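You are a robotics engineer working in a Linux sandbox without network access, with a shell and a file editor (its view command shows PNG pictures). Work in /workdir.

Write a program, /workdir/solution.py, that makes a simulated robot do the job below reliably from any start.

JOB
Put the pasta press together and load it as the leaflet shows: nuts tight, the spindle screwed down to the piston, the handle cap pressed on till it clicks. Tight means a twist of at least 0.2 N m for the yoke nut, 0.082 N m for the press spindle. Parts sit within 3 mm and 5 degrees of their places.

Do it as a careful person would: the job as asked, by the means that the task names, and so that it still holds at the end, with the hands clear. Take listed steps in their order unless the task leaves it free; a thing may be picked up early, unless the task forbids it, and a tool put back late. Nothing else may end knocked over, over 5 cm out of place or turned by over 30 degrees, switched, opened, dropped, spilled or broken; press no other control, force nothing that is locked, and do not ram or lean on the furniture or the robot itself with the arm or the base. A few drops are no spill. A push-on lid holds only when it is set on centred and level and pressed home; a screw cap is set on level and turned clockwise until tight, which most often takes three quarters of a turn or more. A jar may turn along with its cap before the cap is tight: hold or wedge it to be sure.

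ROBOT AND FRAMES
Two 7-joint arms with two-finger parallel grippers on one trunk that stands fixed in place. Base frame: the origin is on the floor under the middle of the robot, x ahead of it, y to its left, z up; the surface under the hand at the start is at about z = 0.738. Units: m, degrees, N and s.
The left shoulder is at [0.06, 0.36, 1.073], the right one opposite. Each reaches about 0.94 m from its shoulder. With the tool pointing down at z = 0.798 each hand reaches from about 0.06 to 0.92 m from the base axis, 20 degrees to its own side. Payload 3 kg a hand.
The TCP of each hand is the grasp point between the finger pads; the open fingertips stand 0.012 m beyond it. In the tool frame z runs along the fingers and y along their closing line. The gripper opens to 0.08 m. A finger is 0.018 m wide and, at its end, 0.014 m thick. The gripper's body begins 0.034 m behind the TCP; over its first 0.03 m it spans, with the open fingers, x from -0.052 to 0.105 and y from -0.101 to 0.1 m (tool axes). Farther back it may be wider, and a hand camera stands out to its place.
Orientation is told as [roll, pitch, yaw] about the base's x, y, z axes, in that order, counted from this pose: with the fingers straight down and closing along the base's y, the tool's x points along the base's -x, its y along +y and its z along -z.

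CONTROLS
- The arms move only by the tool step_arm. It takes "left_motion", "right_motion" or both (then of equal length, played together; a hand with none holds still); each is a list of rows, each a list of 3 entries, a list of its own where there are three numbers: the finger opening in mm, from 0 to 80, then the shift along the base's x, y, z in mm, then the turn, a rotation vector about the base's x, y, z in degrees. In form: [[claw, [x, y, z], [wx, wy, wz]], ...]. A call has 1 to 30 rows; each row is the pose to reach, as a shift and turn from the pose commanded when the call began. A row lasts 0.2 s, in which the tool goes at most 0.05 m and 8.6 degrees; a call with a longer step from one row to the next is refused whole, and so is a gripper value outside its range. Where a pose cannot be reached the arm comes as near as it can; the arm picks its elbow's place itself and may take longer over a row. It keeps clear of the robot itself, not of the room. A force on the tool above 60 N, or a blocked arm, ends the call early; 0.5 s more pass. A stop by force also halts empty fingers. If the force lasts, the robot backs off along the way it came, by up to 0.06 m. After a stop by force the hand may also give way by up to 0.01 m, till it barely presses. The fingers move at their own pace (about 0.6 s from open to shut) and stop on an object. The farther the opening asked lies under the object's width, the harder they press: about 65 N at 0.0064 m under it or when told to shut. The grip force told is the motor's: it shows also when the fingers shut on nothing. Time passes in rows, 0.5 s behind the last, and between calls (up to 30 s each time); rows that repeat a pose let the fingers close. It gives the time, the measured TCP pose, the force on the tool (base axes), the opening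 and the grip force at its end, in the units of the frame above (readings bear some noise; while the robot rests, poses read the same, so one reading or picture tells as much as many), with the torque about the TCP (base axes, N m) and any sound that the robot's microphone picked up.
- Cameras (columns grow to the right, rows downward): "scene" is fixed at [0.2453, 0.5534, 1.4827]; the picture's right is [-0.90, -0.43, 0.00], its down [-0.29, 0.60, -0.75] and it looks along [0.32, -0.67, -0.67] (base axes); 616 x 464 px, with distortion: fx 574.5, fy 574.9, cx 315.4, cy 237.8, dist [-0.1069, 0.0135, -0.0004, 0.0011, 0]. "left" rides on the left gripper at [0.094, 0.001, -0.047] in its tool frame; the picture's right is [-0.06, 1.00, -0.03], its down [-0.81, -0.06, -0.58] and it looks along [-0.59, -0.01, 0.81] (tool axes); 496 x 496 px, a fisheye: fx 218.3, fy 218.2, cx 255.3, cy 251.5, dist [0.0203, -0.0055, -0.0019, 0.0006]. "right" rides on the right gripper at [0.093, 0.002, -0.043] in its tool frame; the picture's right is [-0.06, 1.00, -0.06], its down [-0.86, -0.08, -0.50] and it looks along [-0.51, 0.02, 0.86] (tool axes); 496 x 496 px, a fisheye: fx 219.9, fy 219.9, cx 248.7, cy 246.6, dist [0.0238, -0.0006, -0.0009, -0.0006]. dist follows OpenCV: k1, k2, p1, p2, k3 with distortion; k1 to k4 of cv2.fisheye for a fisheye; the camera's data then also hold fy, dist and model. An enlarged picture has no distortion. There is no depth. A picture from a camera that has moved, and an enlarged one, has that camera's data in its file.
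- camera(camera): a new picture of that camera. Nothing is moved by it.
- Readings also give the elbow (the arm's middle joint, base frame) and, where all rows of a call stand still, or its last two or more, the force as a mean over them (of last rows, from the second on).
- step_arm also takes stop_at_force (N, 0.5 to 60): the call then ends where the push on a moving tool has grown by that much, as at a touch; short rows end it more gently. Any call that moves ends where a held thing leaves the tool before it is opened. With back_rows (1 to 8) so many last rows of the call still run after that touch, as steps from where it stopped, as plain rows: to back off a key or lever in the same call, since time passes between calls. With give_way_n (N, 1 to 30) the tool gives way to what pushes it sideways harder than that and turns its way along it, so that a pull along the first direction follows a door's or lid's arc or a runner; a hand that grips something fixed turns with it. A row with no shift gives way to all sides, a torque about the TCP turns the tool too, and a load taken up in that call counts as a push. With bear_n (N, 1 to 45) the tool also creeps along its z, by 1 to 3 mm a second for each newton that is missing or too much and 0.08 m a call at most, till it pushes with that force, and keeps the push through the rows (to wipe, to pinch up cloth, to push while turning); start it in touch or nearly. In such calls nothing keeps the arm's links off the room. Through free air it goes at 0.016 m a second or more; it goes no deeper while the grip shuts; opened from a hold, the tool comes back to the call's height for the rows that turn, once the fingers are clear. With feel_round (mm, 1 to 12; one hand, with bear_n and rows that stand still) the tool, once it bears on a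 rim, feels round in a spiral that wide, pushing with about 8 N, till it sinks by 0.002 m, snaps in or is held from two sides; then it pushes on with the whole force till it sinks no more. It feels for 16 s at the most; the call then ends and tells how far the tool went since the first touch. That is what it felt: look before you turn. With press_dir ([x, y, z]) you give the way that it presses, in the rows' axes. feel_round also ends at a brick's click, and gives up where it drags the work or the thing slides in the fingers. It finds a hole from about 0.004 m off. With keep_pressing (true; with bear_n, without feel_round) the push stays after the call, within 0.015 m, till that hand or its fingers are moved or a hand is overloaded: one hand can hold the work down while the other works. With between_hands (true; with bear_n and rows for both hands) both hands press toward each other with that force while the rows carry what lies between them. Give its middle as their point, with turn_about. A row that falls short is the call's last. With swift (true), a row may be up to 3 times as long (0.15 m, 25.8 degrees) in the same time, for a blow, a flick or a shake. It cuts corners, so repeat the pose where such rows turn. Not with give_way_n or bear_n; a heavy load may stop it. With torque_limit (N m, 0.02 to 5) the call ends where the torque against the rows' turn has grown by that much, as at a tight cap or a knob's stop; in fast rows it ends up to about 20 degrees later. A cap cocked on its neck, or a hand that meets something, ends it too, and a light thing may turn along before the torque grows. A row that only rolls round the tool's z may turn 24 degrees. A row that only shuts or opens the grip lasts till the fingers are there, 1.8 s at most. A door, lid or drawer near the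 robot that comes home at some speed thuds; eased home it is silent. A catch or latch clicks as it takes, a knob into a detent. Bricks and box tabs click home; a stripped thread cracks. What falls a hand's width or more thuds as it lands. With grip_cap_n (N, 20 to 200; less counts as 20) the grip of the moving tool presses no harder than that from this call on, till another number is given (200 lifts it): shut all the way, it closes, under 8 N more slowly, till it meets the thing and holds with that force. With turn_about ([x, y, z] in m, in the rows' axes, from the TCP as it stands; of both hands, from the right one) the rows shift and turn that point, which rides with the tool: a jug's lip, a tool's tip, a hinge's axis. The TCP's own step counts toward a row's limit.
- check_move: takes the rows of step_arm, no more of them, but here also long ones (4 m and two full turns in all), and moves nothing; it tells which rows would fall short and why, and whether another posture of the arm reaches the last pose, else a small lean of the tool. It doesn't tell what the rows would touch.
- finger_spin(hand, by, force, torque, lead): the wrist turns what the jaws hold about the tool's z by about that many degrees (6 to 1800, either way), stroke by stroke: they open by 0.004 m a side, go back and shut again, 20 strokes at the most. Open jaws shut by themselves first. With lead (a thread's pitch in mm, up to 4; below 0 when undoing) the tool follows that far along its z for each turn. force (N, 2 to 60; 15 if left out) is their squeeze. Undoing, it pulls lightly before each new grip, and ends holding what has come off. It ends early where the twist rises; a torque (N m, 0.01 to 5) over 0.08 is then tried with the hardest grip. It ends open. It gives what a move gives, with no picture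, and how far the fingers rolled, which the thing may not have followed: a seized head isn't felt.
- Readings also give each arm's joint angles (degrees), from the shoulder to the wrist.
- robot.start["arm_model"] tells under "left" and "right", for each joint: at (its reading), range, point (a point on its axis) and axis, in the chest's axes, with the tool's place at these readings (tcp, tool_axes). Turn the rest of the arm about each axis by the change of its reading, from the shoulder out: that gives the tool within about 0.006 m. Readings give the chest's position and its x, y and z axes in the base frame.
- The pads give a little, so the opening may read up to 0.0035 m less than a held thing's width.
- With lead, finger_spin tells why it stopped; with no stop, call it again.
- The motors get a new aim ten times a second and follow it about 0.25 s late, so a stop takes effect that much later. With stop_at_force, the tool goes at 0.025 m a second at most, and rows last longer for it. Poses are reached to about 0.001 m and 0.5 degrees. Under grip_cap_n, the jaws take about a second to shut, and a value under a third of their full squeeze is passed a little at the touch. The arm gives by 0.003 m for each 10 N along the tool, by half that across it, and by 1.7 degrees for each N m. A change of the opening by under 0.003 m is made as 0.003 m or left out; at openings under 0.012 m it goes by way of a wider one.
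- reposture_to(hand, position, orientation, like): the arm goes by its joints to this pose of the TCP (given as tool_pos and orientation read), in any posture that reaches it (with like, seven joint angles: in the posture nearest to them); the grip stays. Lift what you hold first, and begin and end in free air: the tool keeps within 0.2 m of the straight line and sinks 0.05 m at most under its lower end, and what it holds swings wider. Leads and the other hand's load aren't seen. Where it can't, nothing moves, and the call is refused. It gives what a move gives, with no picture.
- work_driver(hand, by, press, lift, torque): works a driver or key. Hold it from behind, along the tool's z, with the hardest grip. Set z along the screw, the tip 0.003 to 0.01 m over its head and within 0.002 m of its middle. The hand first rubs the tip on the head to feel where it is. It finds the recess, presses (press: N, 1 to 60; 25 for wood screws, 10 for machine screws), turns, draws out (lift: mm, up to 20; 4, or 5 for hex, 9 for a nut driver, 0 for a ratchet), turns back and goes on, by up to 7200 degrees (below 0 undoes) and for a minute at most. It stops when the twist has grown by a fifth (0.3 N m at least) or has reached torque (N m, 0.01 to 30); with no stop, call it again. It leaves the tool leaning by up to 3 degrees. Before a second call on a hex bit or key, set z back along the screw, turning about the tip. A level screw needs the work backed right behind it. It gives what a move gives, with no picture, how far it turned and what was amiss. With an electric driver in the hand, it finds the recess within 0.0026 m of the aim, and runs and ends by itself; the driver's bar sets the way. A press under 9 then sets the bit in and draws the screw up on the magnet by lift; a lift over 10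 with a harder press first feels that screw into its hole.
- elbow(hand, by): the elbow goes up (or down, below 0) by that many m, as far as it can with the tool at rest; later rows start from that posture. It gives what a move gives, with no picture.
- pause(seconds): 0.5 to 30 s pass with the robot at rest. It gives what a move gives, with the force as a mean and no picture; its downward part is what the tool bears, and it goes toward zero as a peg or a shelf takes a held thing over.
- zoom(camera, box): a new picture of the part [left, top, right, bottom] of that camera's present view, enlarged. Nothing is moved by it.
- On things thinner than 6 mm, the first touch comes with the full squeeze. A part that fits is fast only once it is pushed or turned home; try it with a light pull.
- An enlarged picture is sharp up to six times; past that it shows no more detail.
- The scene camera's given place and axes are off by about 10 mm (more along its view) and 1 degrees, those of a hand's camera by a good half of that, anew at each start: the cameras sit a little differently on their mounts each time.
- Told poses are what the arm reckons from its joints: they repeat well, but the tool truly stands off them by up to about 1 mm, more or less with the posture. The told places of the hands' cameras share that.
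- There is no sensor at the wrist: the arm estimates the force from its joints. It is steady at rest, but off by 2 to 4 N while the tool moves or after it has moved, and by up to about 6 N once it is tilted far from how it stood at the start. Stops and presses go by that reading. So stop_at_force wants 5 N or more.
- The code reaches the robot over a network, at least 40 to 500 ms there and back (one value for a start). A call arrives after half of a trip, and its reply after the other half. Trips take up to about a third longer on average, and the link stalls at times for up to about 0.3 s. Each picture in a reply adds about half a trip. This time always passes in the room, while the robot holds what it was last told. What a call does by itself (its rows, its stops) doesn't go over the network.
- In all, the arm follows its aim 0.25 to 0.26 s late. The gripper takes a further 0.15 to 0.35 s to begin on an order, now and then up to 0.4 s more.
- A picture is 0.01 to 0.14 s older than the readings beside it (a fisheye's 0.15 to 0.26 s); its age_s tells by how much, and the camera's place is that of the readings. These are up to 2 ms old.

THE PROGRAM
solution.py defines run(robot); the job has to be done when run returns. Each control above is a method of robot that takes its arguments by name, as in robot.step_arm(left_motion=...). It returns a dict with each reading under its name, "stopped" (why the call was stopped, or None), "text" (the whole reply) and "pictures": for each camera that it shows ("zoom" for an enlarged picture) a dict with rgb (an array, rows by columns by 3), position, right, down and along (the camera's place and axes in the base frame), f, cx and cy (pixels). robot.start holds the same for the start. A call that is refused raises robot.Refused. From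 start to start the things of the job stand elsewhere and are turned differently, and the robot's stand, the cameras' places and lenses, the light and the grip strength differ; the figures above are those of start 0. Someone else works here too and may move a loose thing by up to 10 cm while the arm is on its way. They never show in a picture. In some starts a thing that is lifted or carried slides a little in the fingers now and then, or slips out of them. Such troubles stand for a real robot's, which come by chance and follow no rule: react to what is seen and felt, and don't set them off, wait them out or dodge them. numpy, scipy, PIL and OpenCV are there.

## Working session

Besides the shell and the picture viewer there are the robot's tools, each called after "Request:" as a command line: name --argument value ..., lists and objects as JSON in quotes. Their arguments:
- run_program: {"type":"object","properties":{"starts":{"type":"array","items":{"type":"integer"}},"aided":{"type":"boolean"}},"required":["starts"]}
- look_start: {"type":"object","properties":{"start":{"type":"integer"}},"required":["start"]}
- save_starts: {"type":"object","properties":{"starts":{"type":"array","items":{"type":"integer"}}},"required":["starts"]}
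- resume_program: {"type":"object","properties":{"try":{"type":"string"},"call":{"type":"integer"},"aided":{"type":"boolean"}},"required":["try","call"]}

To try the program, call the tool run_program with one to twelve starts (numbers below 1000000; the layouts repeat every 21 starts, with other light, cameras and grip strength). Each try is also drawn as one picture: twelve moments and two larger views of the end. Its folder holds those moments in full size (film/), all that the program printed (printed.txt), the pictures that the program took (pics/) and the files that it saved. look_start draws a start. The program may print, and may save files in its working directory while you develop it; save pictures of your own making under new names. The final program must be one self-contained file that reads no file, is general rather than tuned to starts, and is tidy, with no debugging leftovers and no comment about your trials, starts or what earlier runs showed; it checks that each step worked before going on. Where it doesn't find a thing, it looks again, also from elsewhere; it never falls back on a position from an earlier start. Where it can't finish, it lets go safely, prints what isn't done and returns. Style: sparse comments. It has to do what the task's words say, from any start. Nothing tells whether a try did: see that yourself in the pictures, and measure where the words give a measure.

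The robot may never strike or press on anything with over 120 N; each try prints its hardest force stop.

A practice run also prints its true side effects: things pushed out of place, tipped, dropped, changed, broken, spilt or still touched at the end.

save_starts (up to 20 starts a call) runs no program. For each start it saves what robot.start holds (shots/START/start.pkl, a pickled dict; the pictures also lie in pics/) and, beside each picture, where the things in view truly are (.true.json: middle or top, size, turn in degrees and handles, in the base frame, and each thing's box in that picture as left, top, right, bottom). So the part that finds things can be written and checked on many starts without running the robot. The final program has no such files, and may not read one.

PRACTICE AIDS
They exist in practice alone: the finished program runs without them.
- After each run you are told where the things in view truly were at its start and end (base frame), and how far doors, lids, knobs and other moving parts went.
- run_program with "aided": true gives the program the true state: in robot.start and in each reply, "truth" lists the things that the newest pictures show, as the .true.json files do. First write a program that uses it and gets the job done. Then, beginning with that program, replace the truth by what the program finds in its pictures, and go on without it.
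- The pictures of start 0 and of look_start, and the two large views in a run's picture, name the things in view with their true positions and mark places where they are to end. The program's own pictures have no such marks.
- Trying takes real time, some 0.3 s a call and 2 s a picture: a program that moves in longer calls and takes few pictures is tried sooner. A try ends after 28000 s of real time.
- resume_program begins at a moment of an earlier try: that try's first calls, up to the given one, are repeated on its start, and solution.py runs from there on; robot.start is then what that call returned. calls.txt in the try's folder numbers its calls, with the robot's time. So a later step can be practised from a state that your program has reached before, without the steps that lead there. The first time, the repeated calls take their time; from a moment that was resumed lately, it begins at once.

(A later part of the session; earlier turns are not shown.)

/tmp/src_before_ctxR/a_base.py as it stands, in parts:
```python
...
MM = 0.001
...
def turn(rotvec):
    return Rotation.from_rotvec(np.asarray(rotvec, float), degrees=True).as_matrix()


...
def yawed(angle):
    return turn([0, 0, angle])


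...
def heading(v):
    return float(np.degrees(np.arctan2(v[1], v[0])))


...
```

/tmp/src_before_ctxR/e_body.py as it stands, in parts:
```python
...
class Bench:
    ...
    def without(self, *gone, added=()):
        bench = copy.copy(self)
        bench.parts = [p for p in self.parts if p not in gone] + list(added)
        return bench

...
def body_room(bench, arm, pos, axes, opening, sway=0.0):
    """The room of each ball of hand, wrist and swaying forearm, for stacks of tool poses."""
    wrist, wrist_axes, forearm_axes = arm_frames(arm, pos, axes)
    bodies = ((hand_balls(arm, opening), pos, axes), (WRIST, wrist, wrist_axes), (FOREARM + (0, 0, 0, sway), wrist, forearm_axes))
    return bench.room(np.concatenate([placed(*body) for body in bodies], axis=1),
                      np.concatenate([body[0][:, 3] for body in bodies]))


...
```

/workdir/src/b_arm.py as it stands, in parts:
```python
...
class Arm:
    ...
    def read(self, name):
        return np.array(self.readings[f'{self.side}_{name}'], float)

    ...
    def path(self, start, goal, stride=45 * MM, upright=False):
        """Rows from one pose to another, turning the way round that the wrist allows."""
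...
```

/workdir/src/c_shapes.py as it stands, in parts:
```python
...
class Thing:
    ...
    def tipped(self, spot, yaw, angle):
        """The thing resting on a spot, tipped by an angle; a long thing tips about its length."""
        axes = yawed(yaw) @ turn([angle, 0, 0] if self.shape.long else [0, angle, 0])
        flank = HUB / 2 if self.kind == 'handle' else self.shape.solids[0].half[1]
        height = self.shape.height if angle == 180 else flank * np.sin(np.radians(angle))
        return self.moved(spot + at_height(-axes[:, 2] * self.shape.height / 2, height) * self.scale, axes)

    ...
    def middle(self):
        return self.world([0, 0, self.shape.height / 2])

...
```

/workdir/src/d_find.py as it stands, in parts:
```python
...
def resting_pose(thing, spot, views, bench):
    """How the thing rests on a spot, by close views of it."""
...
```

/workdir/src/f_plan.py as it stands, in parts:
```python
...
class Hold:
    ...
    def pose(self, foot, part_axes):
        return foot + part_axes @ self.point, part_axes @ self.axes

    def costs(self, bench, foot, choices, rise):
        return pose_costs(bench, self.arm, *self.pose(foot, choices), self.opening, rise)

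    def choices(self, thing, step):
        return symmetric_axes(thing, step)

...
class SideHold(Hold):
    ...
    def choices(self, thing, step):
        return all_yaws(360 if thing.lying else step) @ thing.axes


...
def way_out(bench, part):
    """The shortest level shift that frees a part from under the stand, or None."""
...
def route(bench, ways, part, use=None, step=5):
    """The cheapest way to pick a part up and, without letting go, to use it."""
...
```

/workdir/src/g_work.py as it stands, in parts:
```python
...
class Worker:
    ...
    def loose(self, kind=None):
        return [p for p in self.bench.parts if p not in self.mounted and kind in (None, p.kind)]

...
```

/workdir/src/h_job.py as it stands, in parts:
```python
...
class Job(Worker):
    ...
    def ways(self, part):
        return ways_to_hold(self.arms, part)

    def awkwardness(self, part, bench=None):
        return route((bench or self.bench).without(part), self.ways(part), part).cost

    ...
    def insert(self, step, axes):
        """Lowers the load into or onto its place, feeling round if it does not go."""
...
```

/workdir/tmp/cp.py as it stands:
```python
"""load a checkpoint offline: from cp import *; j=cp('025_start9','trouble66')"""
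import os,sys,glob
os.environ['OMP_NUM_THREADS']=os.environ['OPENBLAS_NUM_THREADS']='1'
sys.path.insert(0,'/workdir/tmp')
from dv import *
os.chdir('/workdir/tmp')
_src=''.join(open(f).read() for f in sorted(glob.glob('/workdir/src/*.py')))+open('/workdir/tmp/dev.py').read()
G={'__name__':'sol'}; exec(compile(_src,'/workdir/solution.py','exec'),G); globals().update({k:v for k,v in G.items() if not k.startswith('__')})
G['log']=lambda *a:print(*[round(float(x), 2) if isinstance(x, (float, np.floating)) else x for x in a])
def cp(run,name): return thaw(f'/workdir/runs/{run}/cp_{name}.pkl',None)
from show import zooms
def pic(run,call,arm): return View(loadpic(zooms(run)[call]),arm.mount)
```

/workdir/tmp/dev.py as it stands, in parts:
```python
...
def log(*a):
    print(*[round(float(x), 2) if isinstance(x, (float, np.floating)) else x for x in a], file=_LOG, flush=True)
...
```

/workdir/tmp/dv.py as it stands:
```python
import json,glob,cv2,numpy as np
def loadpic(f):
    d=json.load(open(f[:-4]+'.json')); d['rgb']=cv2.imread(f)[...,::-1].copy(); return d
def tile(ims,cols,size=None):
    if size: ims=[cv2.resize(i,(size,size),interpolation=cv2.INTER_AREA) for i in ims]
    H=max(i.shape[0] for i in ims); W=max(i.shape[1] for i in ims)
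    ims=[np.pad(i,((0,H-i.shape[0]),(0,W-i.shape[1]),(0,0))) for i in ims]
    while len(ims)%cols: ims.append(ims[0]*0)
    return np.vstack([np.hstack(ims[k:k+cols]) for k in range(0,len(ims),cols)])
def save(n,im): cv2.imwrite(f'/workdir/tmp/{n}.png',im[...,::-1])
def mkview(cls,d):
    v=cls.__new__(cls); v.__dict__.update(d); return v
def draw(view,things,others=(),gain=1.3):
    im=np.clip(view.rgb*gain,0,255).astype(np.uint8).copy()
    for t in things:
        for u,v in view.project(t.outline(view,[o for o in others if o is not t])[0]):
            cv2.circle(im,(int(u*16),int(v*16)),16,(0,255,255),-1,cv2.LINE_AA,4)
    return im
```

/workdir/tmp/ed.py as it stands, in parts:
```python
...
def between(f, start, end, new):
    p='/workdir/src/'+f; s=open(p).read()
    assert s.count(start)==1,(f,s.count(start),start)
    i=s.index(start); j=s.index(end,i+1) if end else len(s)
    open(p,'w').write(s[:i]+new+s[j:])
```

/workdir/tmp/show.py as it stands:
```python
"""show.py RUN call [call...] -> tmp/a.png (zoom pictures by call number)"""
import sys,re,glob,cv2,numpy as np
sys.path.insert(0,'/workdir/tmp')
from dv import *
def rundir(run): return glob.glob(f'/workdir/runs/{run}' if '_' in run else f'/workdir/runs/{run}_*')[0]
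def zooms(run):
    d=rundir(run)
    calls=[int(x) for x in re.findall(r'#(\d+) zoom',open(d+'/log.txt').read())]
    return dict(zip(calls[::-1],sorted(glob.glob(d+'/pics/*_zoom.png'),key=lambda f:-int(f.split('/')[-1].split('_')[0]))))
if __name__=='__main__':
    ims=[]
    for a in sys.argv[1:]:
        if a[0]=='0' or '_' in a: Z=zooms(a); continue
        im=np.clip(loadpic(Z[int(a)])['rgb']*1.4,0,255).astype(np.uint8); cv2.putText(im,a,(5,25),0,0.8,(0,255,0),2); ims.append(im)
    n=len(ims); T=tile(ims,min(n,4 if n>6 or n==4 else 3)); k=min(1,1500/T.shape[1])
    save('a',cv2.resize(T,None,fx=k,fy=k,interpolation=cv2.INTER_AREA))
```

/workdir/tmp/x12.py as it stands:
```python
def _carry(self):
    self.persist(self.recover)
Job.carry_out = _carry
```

```bash
cd /workdir && grep -E "DROP|FOUND|poses|ROLL|TROUBLE|RAKE|CHECKPOINT tr" runs/060_start93/log.txt | sed 's/  */ /g; s/<run_path>.//' | cut -c1-125 | tail -60
```

```text
TROUBLE Trouble: a part slipped out of the fingers
CHECKPOINT trouble165 call 165
 poses [(0, 0.8), (180, 0.45), (90, 0.28), (90, 0.2)] leaning 0 0.86 [-0.16 0.62 89.36] 1.07
FOUND yoke 0 [551.45 107.71 747.91] 75.7 0.95 0.8
RAKE yoke [('r', 0, 0, 180)]
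TROUBLE Trouble: the yoke could not be set down
CHECKPOINT trouble293 call 293
DROP 0 [0.46 0.12 0.83] [ 0.15 -49.6 0. ]
TROUBLE Blocked: the left arm was stopped on its way
CHECKPOINT trouble329 call 329
 poses [(0, 0.76), (180, 0.35), (90, 0.3), (90, 0.22)] leaning 0 0.8 [-0.14 0.22 89.74] 0.95
FOUND yoke 0 [449.33 117.56 747.91] 85.81 0.95 0.76
DROP 1 [0.46 0.12 0.83] [ -0.08 -43.5 0. ]
TROUBLE Blocked: the left arm was stopped on its way
CHECKPOINT trouble406 call 406
 poses [(90, 0.58), (90, 0.37), (180, 0.35), (0, 0.17)] leaning 90 0.63 [ 0.05 89.95 0. ] 1.68
FOUND yoke 90 [418.78 119.79 752.6 ] -92.29 0.59 0.58
ROLL yoke 4.05 0 -45
 poses [(0, 0.75), (180, 0.35), (90, 0.32), (90, 0.31)] leaning 0 0.79 [-0.21 0.29 89.64] 0.86
FOUND yoke 0 [450.64 117.45 747.91] 84.39 0.95 0.75
DROP 2 [0.46 0.12 0.82] [ 0.24 -46.9 0. ]
TROUBLE Blocked: the left arm was stopped on its way
CHECKPOINT trouble538 call 538
 poses [(0, 0.77), (180, 0.45), (90, 0.27), (90, 0.26)] leaning 0 0.77 [-0.23 -0.44 89.5 ] 0.03
FOUND yoke 0 [446.09 118. 747.91] 87.22 0.95 0.77
DROP 3 [0.46 0.12 0.82] [ 0.16 -48.8 0. ]
 poses [(0, 0.75), (180, 0.38), (90, 0.3), (90, 0.2)] leaning 0 0.8 [-0.14 0.62 89.37] 1.06
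FOUND yoke 0 [455.54 112.87 747.91] 82.21 0.95 0.75
DROP 4 [0.46 0.12 0.83] [ -0.15 -46.3 0. ]
 poses [(180, 0.68), (0, 0.39), (90, 0.28), (90, 0.24)] leaning 180 0.93 [ -0.25 6.51 -83.49] -2.02
FOUND yoke 180 [417.77 119.88 747.91] 95.7 0.41 0.68
TROUBLE Trouble: a part slipped out of the fingers
CHECKPOINT trouble805 call 805
 poses [(0, 0.96), (180, 0.54), (90, 0.22), (90, 0.21)] leaning 0 1.0 [-0.12 -1.49 88.51] 0.5
FOUND yoke 0 [ 571.1 -112.04 747.91] 118.26 0.95 0.96
DROP 5 [0.46 0.12 0.83] [ -0.32 -46.5 0. ]
TROUBLE Blocked: the left arm was stopped on its way
CHECKPOINT trouble881 call 881
 poses [(180, 0.48), (0, 0.42), (90, 0.25), (90, 0.22)] leaning 180 0.87 [ -7.93 6.81 -79.51] -0.87
FOUND yoke 180 [401.01 120.72 747.91] 94.17 0.44 0.48
 poses [(180, 0.51), (0, 0.38), (90, 0.23), (90, 0.23)] leaning 180 0.87 [ 7.28 7.15 -79.77] -0.9
FOUND yoke 180 [399.94 120.45 747.91] -89.5 0.3 0.51
 poses [(180, 0.49), (0, 0.4), (90, 0.24), (90, 0.22)] leaning 180 0.83 [ -7.82 7.06 -79.44] -0.65
FOUND yoke 180 [401.38 120.8 747.91] 94.36 0.44 0.49
 poses [(180, 0.46), (0, 0.36), (90, 0.26), (90, 0.22)] leaning 180 0.86 [ -7.96 6.58 -79.64] -0.49
FOUND yoke 180 [400.96 120.47 747.91] 94.04 0.49 0.46
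TROUBLE Lost: the yoke is nowhere to be seen
CHECKPOINT trouble1149 call 1149
 poses [(180, 0.45), (0, 0.34), (90, 0.26), (90, 0.22)] leaning 180 0.89 [ -7.89 6.51 -79.74] -0.84
FOUND yoke 180 [400.99 120.72 747.91] 94.03 0.43 0.45
 poses [(180, 0.46), (0, 0.39), (90, 0.24), (90, 0.22)] leaning 180 0.84 [ -7.89 7.33 -79.2 ] -0.65
FOUND yoke 180 [401.06 120.88 747.91] 94.19 0.44 0.46
 poses [(180, 0.46), (0, 0.39), (90, 0.26), (90, 0.23)] leaning 180 0.84 [ -7.57 6.85 -79.77] -0.87
FOUND yoke 180 [400.87 120.53 747.91] 94.17 0.48 0.46
TROUBLE Lost: the yoke is nowhere to be seen
CHECKPOINT trouble1389 call 1389
```

```bash
cd /workdir && N=30 W=125 tmp/lg 060_start93 781 806; echo; N=14 W=125 tmp/lg 058_start93 268 281; grep "in hand" runs/058_start93/log.txt | head -3
```

```text
 #781 t1398 r 7r c52 [30.8 91.5 0.1] -> [476.3 -65.3 1150. ] F [0.2 -1.1 1.4] o 51.4 g 0.0
 #782 t1400 r 6r c52 [-0. 0.2 -157.7] -> [476.6 -64.1 992.3] F [0.6 -0.1 2.3] o 51.4 g 0.0
 #783 t1403 r 14r c52 [-0.3 59.9 0.4] S10 -> [475.9 -4.5 992.7] F [0.8 -1.3 1.9] o 51.4 g 0.1
 #784 t1405 r 5r c0 [0. 0. 0.] -> [475.5 -4.5 992.5] F [0. -1.1 1.9] o 35.7 g 65.7
 #785 t1406 l 3r c52 [0. 0. 0.] -> [460.2 -0.2 1035.3] F [2.1 -2.3 -0.1] o 52.2 g 0.0
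 #786 t1409 l 9r c52 [-0. 100. 0.1] -> [459.8 99.9 1035.2] F [0.3 -3.8 -0.5] o 52.2 g 0.2
 #787 t1410 l 5r c52 [0. 0. 115.] -> [459.6 100.2 1150.9] F [1.4 -3.2 -1.1] o 52.2 g 0.0
 #788 t1413 l 11r c52 [-54.7 168.4 -0.2] -> [404.9 268.1 1149.9] F [0.1 -2.4 -0.8] o 52.2 g 0.0
 #789 t1415 l reposture_to -> [405.1 268.2 1150. ] F [0.1 -2.1 -0.1] o 52.2 g 0.1
 #790 t1417 l 10r c52 [-47.8 147.4 0. ] -> [356.9 415.8 1150.4] F [0.5 0. 1. ] o 52.2 g 0.2
 #791 t1418 l reposture_to -> [357. 415.6 1150.3] F [0.6 0. 1.2] o 52.2 g 0.0
 #792 t1420 l 7r c52 [-27.2 84.2 -0.1] -> [330.2 499.9 1150.4] F [0.8 -0.2 1.8] o 52.2 g 0.1
 #793 t1421 l 1r c52 [-0. 0. -0.1] -> [330.3 499.8 1150.3] F [0.9 -0.5 1.7] o 52.2 g 0.1
SET DOWN yoke [580. -110.6 734.94]
 #794 t1424 r 1r c0 [0. 0. 0.] -> [475.9 -4.5 992.5] F [0.4 0. 2.1] o 35.7 g 66.2
 #795 t1426 r 11r c0 [27.8 -28.2 0. ] -> [503.7 -32.7 992.1] F [0. -0.3 2. ] o 35.7 g 65.8
 #796 t1427 r reposture_to -> [503.6 -32.6 992.3] F [-0.1 -0.4 2.1] o 35.7 g 65.9
 #797 t1431 r 10r c0 [24.3 -24.7 0.1] -> [528.1 -57.2 993.2] F [0.6 0.4 1. ] o 35.7 g 66.2
 #798 t1432 r reposture_to -> [528.1 -57.2 993.1] F [0.6 0.5 1. ] o 35.7 g 66.2
 #799 t1435 r 12r c0 [24.3 -24.8 -0.1] -> [552.4 -81.5 992.9] F [0.3 1.4 2.1] o 35.7 g 65.3
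 #800 t1435 r reposture_to -> [552.4 -81.6 992.9] F [0.3 1.4 2.1] o 35.7 g 66.1
 #801 t1438 r 11r c0 [27.7 -28.4 -0.1] -> [580.1 -110.2 992.9] F [-0.1 0.5 0.8] o 35.7 g 66.0
 #802 t1441 r 8r c0 [-0. -0.1 -198. ] -> [580.2 -111. 795.4] F [-1.1 -0.6 1.4] o 25.5 g 0.0 {'stopped': 'LEFT row 8 '}
TROUBLE <run_path>.Trouble: a part slipped out of the fingers
CHECKPOINT trouble805 call 805
 #806 t1445 r 14r c0 [0. 0. 60.] S18 -> [580. -110.9 796.3] F [-1.1 -0.8 1.7] o 0.0 g 50.1 {'stopped': 'LEFT row 1 '}

 #268 t418 l 14r c52 [0. -60. -0.] S10 -> [475. 5.2 993. ] F [1.8 -1.1 -1.3] o 51.8 g 0.1
 #269 t420 l 5r c0 [0. 0. 0.] -> [475.4 5.3 992.7] F [2.3 -1.1 -1.4] o 35.7 g 66.0
 #270 t422 r 3r c52 [0. 0. 0.] -> [460.1 0.2 1034.7] F [-0.3 -0.3 1.3] o 52.2 g 0.1
 #271 t424 r 9r c52 [-0. -100. -0.] -> [460.1 -100.4 1035.2] F [0.9 1.7 0. ] o 52.2 g 0.0
 #272 t426 r 5r c52 [0. 0. 115.1] -> [459.9 -99.6 1150. ] F [0.3 1.2 0.1] o 52.2 g 0.0
 #273 t429 r 11r c52 [-54.7 -168.5 0. ] -> [405.7 -268.7 1149.9] F [0.7 2.1 1.3] o 52.2 g 0.0
 #274 t430 r reposture_to -> [405.8 -268.3 1150.2] F [0.8 0.8 1.2] o 52.2 g 0.0
 #275 t433 r 10r c52 [-48. -147.3 0. ] -> [357.8 -415.9 1149.3] F [-0.8 0. 1.3] o 52.2 g 0.1
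 #276 t435 r 7r c52 [-27.5 -84.2 0.2] -> [329.8 -500.2 1150.6] F [-0.4 0.9 2.5] o 52.2 g 0.1
 #277 t436 r reposture_to -> [330. -499.9 1150.5] F [0.3 -1. 1.2] o 52.2 g 0.0
 #278 t436 r 1r c52 [0. 0. -0.1] -> [329.9 -500.4 1150.3] F [0.5 -0.6 1.2] o 52.2 g 0.1
SET DOWN yoke [420. 69.4 734.94]
 #279 t438 l 1r c0 [0. 0. 0.] -> [475.6 5.4 991.9] F [1.9 -1.5 -1. ] o 35.7 g 65.7
 #280 t439 l 11r c0 [-14.9 17. 0. ] -> [467.5 15.2 993.3] F [1.2 -3.1 0.1] o 0.0 g 49.4 {'stopped': 'LEFT row 6 ', 'heard': '
in hand yoke [-0.14 -0.35  0.68] 0.1 0.6 0
```

```bash
cd /workdir && python - <<'E'
import sys; sys.path.insert(0,'tmp')
from ed import *
between('d_find.py',"    if leaning.score < 1.15 * level[-1].score or","def square_of",
'''    along, middle = leaning.axes[:, 0], leaning.middle
    raised = middle[2] > thing.tipped(spot, 0, leaning.slant).middle[2] + 2 * MM or (thing.shape.long and abs(along[2]) > 0.05)
    if leaning.score < 1.15 * level[-1].score or not raised:
        return level[-1]
    if (thing.kind, leaning.slant) in (('handle', 0), ('yoke', 180)):
        leaning.axes = yawed(heading(along)) @ turn([0, -np.degrees(np.arcsin(along[2])), 0]) @ turn([leaning.slant, 0, 0])
        leaning.pos += middle - leaning.middle
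    return leaning


''')
E
tmp/build 060_start93 trouble1149 tmp/x12.py
```

```text
CHECKPOINT trouble1149 call 1149
```

Request:
resume_program --try "060_start93" --call 1149

```text
start 93: the program ran to its end; ended at 2135 s after 61 calls; force stops 0; side effects: none; picture: runs/061_start93/film.png
truly, at the start (base frame, m): bronze die middle [0.668, 0.237, 0.743], turned -71.0 degrees; press barrel middle [0.726, 0.135, 0.785], turned 119.0 degrees; roll of stiff dough middle [0.726, 0.019, 0.77], turned 125.0 degrees; press piston middle [0.723, 0.259, 0.754], turned 117.0 degrees; press pillar middle [0.756, -0.071, 0.813], turned 55.0 degrees; press pillar middle [0.775, -0.139, 0.813], turned 162.0 degrees; press yoke middle [0.742, 0.39, 0.748], turned 83.0 degrees; press handle middle [0.558, 0.039, 0.743], turned -90.0 degrees; yoke nut middle [0.452, 0.271, 0.743], turned 77.0 degrees; yoke nut middle [0.688, -0.135, 0.743], turned -114.0 degrees; press spindle middle [0.798, -0.169, 0.808], turned -150.0 degrees; handle cap middle [0.467, -0.096, 0.745], turned -168.0 degrees; sauce pot lid middle [0.524, 0.464, 0.749], turned -86.0 degrees; sauce pot middle [0.454, 0.523, 0.754], turned -127.0 degrees; hard cheese cube middle [0.625, 0.478, 0.756], turned -65.0 degrees; hard cheese cube middle [0.653, 0.431, 0.756], turned -57.0 degrees
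truly, at the end (base frame, m): bronze die middle [0.668, 0.237, 0.743], turned -71.0 degrees; press barrel middle [0.726, 0.135, 0.785], turned 119.0 degrees; roll of stiff dough middle [0.726, 0.019, 0.77], turned 125.0 degrees; press piston middle [0.723, 0.259, 0.754], turned 117.0 degrees; press pillar middle [0.555, 0.134, 0.743], turned -16.0 degrees; press pillar middle [0.775, -0.139, 0.813], turned 162.0 degrees; press yoke middle [0.453, 0.061, 0.748], turned -116.0 degrees; press handle middle [0.522, 0.017, 0.743], turned -162.0 degrees; yoke nut middle [0.452, 0.271, 0.743], turned 77.0 degrees; yoke nut middle [0.688, -0.135, 0.743], turned -114.0 degrees; press spindle middle [0.798, -0.169, 0.808], turned -150.0 degrees; handle cap middle [0.467, -0.096, 0.745], turned -168.0 degrees; sauce pot middle [0.454, 0.523, 0.754], turned -127.0 degrees
The pasta press is put together and loaded.
```

```bash
cd /workdir && cat > tmp/t16.py <<'E'
from cp import *
import re
j=cp('060_start93','trouble1149')
part=j.loose('yoke')[0]
L=open('/workdir/runs/060_start93/log.txt').read()
for tag in ('DROP 4','DROP 5'):
    M=L[L.index(tag):]; M=M[:M.index('FOUND')]
    calls=[int(x) for x in re.findall(r'#(\d+) zoom',M)]
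    arm=j.arms[re.findall(r'#\d+ t\d+ ([lr]) ',M)[-1]=='r']
    views=[pic('060_start93',c,arm) for c in calls[-4:]]
    c=np.array([0.4177 if tag=='DROP 4' else 0.401,0.12,j.bench.table])
    s=resting_pose(part.tipped(c,94,0),c,views,j.bench.without(part)); print(s.slant,s.middle,s.yaw,s.score,s.axes[2])
    part.pos,part.axes=s.pos,s.axes
    plain = [hold for hold in j.ways(part) if part.slant == 180 and not hold.tilt and bool(hold.site) == part.shape.long]
    w=route(j.bench.without(part),plain,part); print(j.awkwardness(part),w.cost,w.hold and (w.hold.site,w.hold.tilt))
E
python tmp/t16.py
```

```text
  poses [(180, 0.68), (0, 0.34), (90, 0.23), (90, 0.22)] leaning 180 0.93 [ -0.25   6.52 -83.47] -2.03
180 [0.42 0.12 0.75] 95.6882838760213 0.678486073240911 [ 0.  0. -1.]
7.680963858426252 7.680963858426252 (-45, 0)
  poses [(180, 0.47), (0, 0.38), (90, 0.24), (90, 0.22)] leaning 180 0.87 [ -7.72   6.84 -79.66] -0.85
180 [0.4  0.12 0.75] 92.70509353791772 0.8663851675863461 [-0.13  0.   -0.99]
inf inf None
```

```bash
cd /workdir && cat >> tmp/t16.py <<'E'
print(part.pos, part.axes, part.slant, part.lying, way_out(j.bench.without(part),part))
for h in plain:
    pos,axes=h.pose(part.pos,h.choices(part,5))
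    print(h.arm.side,h.site,(pos-[0,0,j.bench.table])*1e3, axes[:,:,2], h.costs(j.bench.without(part),part.pos,h.choices(part,5),0.04), body_room(j.bench.without(part),h.arm,pos,axes,h.opening).min(axis=1))
E
python tmp/t16.py | tail -22
```

```text
  poses [(180, 0.68), (0, 0.34), (90, 0.23), (90, 0.22)] leaning 180 0.93 [ -0.25   6.52 -83.47] -2.03
180 [0.42 0.12 0.75] 95.6882838760213 0.678486073240911 [ 0.  0. -1.]
7.680963858426252 7.680963858426252 (-45, 0)
  poses [(180, 0.47), (0, 0.38), (90, 0.24), (90, 0.22)] leaning 180 0.87 [ -7.72   6.84 -79.66] -0.85
180 [0.4  0.12 0.75] 92.70509353791772 0.8663851675863461 [-0.13  0.   -0.99]
inf inf None
[0.4  0.12 0.76] [[-0.05  1.    0.01]
 [ 0.99  0.05 -0.13]
 [-0.13  0.   -0.99]] 180 False [0. 0. 0.]
left 45 [[399.23 164.19  10.53]
 [403.43  75.31  22.59]] [[ 0.01 -0.13 -0.99]
 [ 0.01 -0.13 -0.99]] [inf inf] [-0.02 -0.02]
left -45 [[403.43  75.31  22.59]
 [399.23 164.19  10.53]] [[ 0.01 -0.13 -0.99]
 [ 0.01 -0.13 -0.99]] [inf inf] [-0.02  0.03]
right 45 [[399.23 164.19  10.53]
 [403.43  75.31  22.59]] [[ 0.01 -0.13 -0.99]
 [ 0.01 -0.13 -0.99]] [inf inf] [-0.02 -0.02]
right -45 [[403.43  75.31  22.59]
 [399.23 164.19  10.53]] [[ 0.01 -0.13 -0.99]
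 [ 0.01 -0.13 -0.99]] [inf inf] [-0.02  0.03]
```

```bash
cd /workdir && cat tmp/build && wc -l src/*
```

```text
#!/bin/bash
# build            -> dev build;  build RUN CP -> dev build resuming from a checkpoint;  build final
cd /workdir
if [ "$1" = final ]; then
  cat src/*.py | grep -v '# dev$' | sed 's/^          self.persist(self.survey)/        self.persist(self.survey)/' > solution.py
else
  R=None; [ -n "$1" ] && R="'/workdir/runs/$1/cp_$2.pkl'" && grep "CHECKPOINT $2 " runs/$1/log.txt
  (cat src/*.py tmp/dev.py; echo "RESUME = $R"; [ -n "$3" ] && cat $3) > solution.py
fi
python -m py_compile solution.py && (python -m pyflakes solution.py 2>/dev/null; true)
   228 src/a_base.py
   242 src/b_arm.py
   302 src/c_shapes.py
   261 src/d_find.py
   175 src/e_body.py
   385 src/f_plan.py
   416 src/g_work.py
   512 src/h_job.py
  2521 total
```

```bash
cd /workdir && tmp/build && tail -3 solution.py && cat tmp/sm && cat tmp/dev.py
```

```text
        job.look_down(st.pos + [-0.2, 0, 0.33], attitude(0, (0, -25, 0)))
        cv2.imwrite('final.png', a.zoom(st.world([0, 0, 195]), 0.16).rgb[..., ::-1])
RESUME = None
#!/usr/bin/env python
"""sm RUN: per start the troubles, slips and retries"""
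import sys,glob,re
for d in sorted(glob.glob(f'/workdir/runs/{sys.argv[1]}*'),key=lambda d:int(d.split('start')[1])):
    out=[]; kind=''; call=0; feet=0
    def flush():
        if feet>1: out.append(f'{kind}x{feet}')
    for l in open(d+'/log.txt'):
        w=l.split()
        if l.startswith('  #'):
            call=w[0]
            if 'LEFT' in l and '[0. 0. 0.]' not in l: out.append(f'SLIP({kind}{call} r{l.split("LEFT row")[1][:3].strip()} z{l.split("->")[1].split("]")[0].split()[-1]})')
            elif 'blocked' in l: out.append(f'BLOCK({kind}{call})')
            elif 'stopped in row' in l: out.append(f'STOP({kind}{call})')
            if 'thud' in l or 'crack' in l: out.append(f'thud{call}')
        elif l.startswith('PICK'): flush(); kind=w[1]; feet=0
        elif l.startswith('foot') and w[-1] in('True','False'): feet+=1
        elif l.startswith('in hand'):
            v=[float(x) for x in l.split('[')[1].replace(']',' ').split()]
            if max(map(abs,v[:3]))>2.5 or abs(v[3])>2.5: out.append(f'slid({w[2]}{call} {v[0]:.0f},{v[2]:.0f},{v[3]:.0f}d s{v[4]})')
        elif l.startswith('DROP'): out.append(f'DROP({w[1]}{call} z{float(l.split("]")[0].split()[-1]):.0f})')
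        elif l.startswith('FOUND'): out.append(f'F({w[1][:3]} {w[2]} {w[-1]})')
        elif l.startswith('TROUBLE') and 'slipped' in l: feet=0
        elif l.startswith('xstock'):
            v=[float(x) for x in l.split('[')[1].replace(']',' ').split()[:3]]
            if max(map(abs,v))>6: out.append(f'found({w[1]} {v[0]:.0f},{v[1]:.0f})')
        elif l.startswith('TROUBLE'): flush(); feet=0; out.append(f'!{call} '+l.split(': ',1)[1].strip().replace('the ','').replace('is not where it was','missed').replace('is nowhere to be seen','lost'))
    flush(); print(d.split('start')[1]+':',' | '.join(out)[:int(sys.argv[2]) if len(sys.argv)>2 else 900])


import traceback as _tb, pickle as _pk, os as _os, time as _time
np.set_printoptions(precision=2, suppress=True, linewidth=220)
_LOG = open('log.txt', 'w')
def log(*a):
    print(*[round(float(x), 2) if isinstance(x, (float, np.floating)) else x for x in a], file=_LOG, flush=True)
def _swivel(r, side):
    sh = np.array([0.06, 0.36 if side == 'left' else -0.36, 1.073]); e = np.array(r[side + '_elbow']) - sh
    ax = Rotation.from_euler('xyz', r[side + '_orientation'], degrees=True).as_matrix() @ FINGERS_DOWN
    w = np.array(r[side + '_tool_pos']) - 0.207 * ax[:, 2] - sh
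    q = r[side + '_joint angles']
    return f'{e @ unit(np.cross(UP, w)) * 1e3:.0f}/{q[4]:.0f}/{q[6]:.0f}'
class Spy:
    def __init__(self, robot):
        self.r, self.n, self.start = robot, 0, robot.start
    def __getstate__(self): return {'n': self.n}
    def __setstate__(self, d): self.__dict__.update(d)
    def __getattr__(self, name):
        if name.startswith('__'): raise AttributeError(name)
        f = getattr(self.r, name)
        if name == 'Refused': return f
        def g(**k):
            self.n += 1
            r = f(**k)
            side = k.get('hand') or next((s for s in ('left', 'right') if s + '_motion' in k), None)
            if side and side + '_tool_pos' in r:
                m = k.get(side + '_motion')
                extra = {a: b for a, b in k.items() if 'motion' not in a and a != 'hand'}
                other = {a: b for a, b in r.items() if not a.startswith(('left', 'right', 'chest', 'stopped in')) and a not in ('text', 'pictures', 'clock', 'truth') and b}
                if other.get('stopped') and 'left the tool' in other['stopped']: other['stopped'] = 'LEFT row' + other['stopped'][14:17]
                if other.get('stopped') and 'changed by as much' in other['stopped']: other['stopped'] = 'TOUCH'
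                log(f'  #{self.n} t{r["clock"]:.0f} {side[0]}', name if not m else f'{len(m)}r c{m[-1][0]:.0f} {np.round(m[-1][1], 1)}', extra or '', '->', np.round(np.array(r[side + '_tool_pos']) * 1e3, 1),
                    'F', np.round(r[side + '_contact_force'], 1), 'Mz', r[side + '_moment'][2], 'o', r[side + '_opening'] * 1e3, 'g', r[side + '_grip_force'], 'sw', _swivel(r, side), other or '')
                if name != 'step_arm' or 'feel_round' in k: log('     TEXT', [l for l in r['text'].split('\n') if not l.startswith(('left', 'right', 'chest', 'clock'))])
            elif name == 'zoom': log(f'  #{self.n} zoom')
            return r
        return g
def checkpoint(job, name):
    log('CHECKPOINT', name, 'call', job.arms[0].robot.n)
    import zlib
    _pk.dump(zlib.compress(_freeze(job), 1), open(f'cp_{name}.pkl', 'wb'))
def _freeze(job):
    import io
    class P(_pk.Pickler):
        def persistent_id(self, o):
            if isinstance(o, type) and globals().get(o.__name__) is o and o.__name__ != 'Rotation': return o.__name__
            if o is job.surveyed and o:
                if not _os.path.exists('views.pkl'): _pk.dump([{**v.__dict__, 'slopes': {}} for v in o], open('views.pkl', 'wb'))
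                return 'views'
            if isinstance(o, Shape): return 'shape:' + next(k for k, v in SHAPES.items() if v is o)
    keep = job.bench.clutter; job.bench.clutter = np.clip(np.rint(keep / 0.0005), 0, 255).astype(np.uint8)
    b = io.BytesIO(); P(b, 1).dump(job); job.bench.clutter = keep; return b.getvalue()
def thaw(path, robot):
    import io
    class U(_pk.Unpickler):
        def persistent_load(self, i):
            if i == 'views':
                vs = _pk.load(open(_os.path.dirname(path) + '/views.pkl', 'rb')); out = [View.__new__(View) for _ in vs]
                for v, d in zip(out, vs): v.__dict__.update(d)
                return out
            return SHAPES[i[6:]] if i.startswith('shape:') else globals()[i]
    import zlib
    job = U(io.BytesIO(zlib.decompress(_pk.load(open(path, 'rb'))))).load()
    job.bench.clutter = job.bench.clutter.astype(np.float32) * 0.0005
    if not hasattr(job, 'width'): job.width = job.hold and job.hold.width
    if robot: job.arms[0].robot.__dict__.update(r=robot, start=robot.start)
    return job

_init = Worker.__init__
Worker.__init__ = lambda self, robot: None if RESUME else _init(self, robot)
def resumed(job, robot):
    return thaw(RESUME, robot.r) if RESUME else job
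def final_look(job):
    if job.bench and not job.load:
        st = job.bench.stand; a = job.arm; a.claw = 0.08
        job.look_down(st.pos + [-0.2, 0, 0.33], attitude(0, (0, -25, 0)))
        cv2.imwrite('final.png', a.zoom(st.world([0, 0, 195]), 0.16).rgb[..., ::-1])
```

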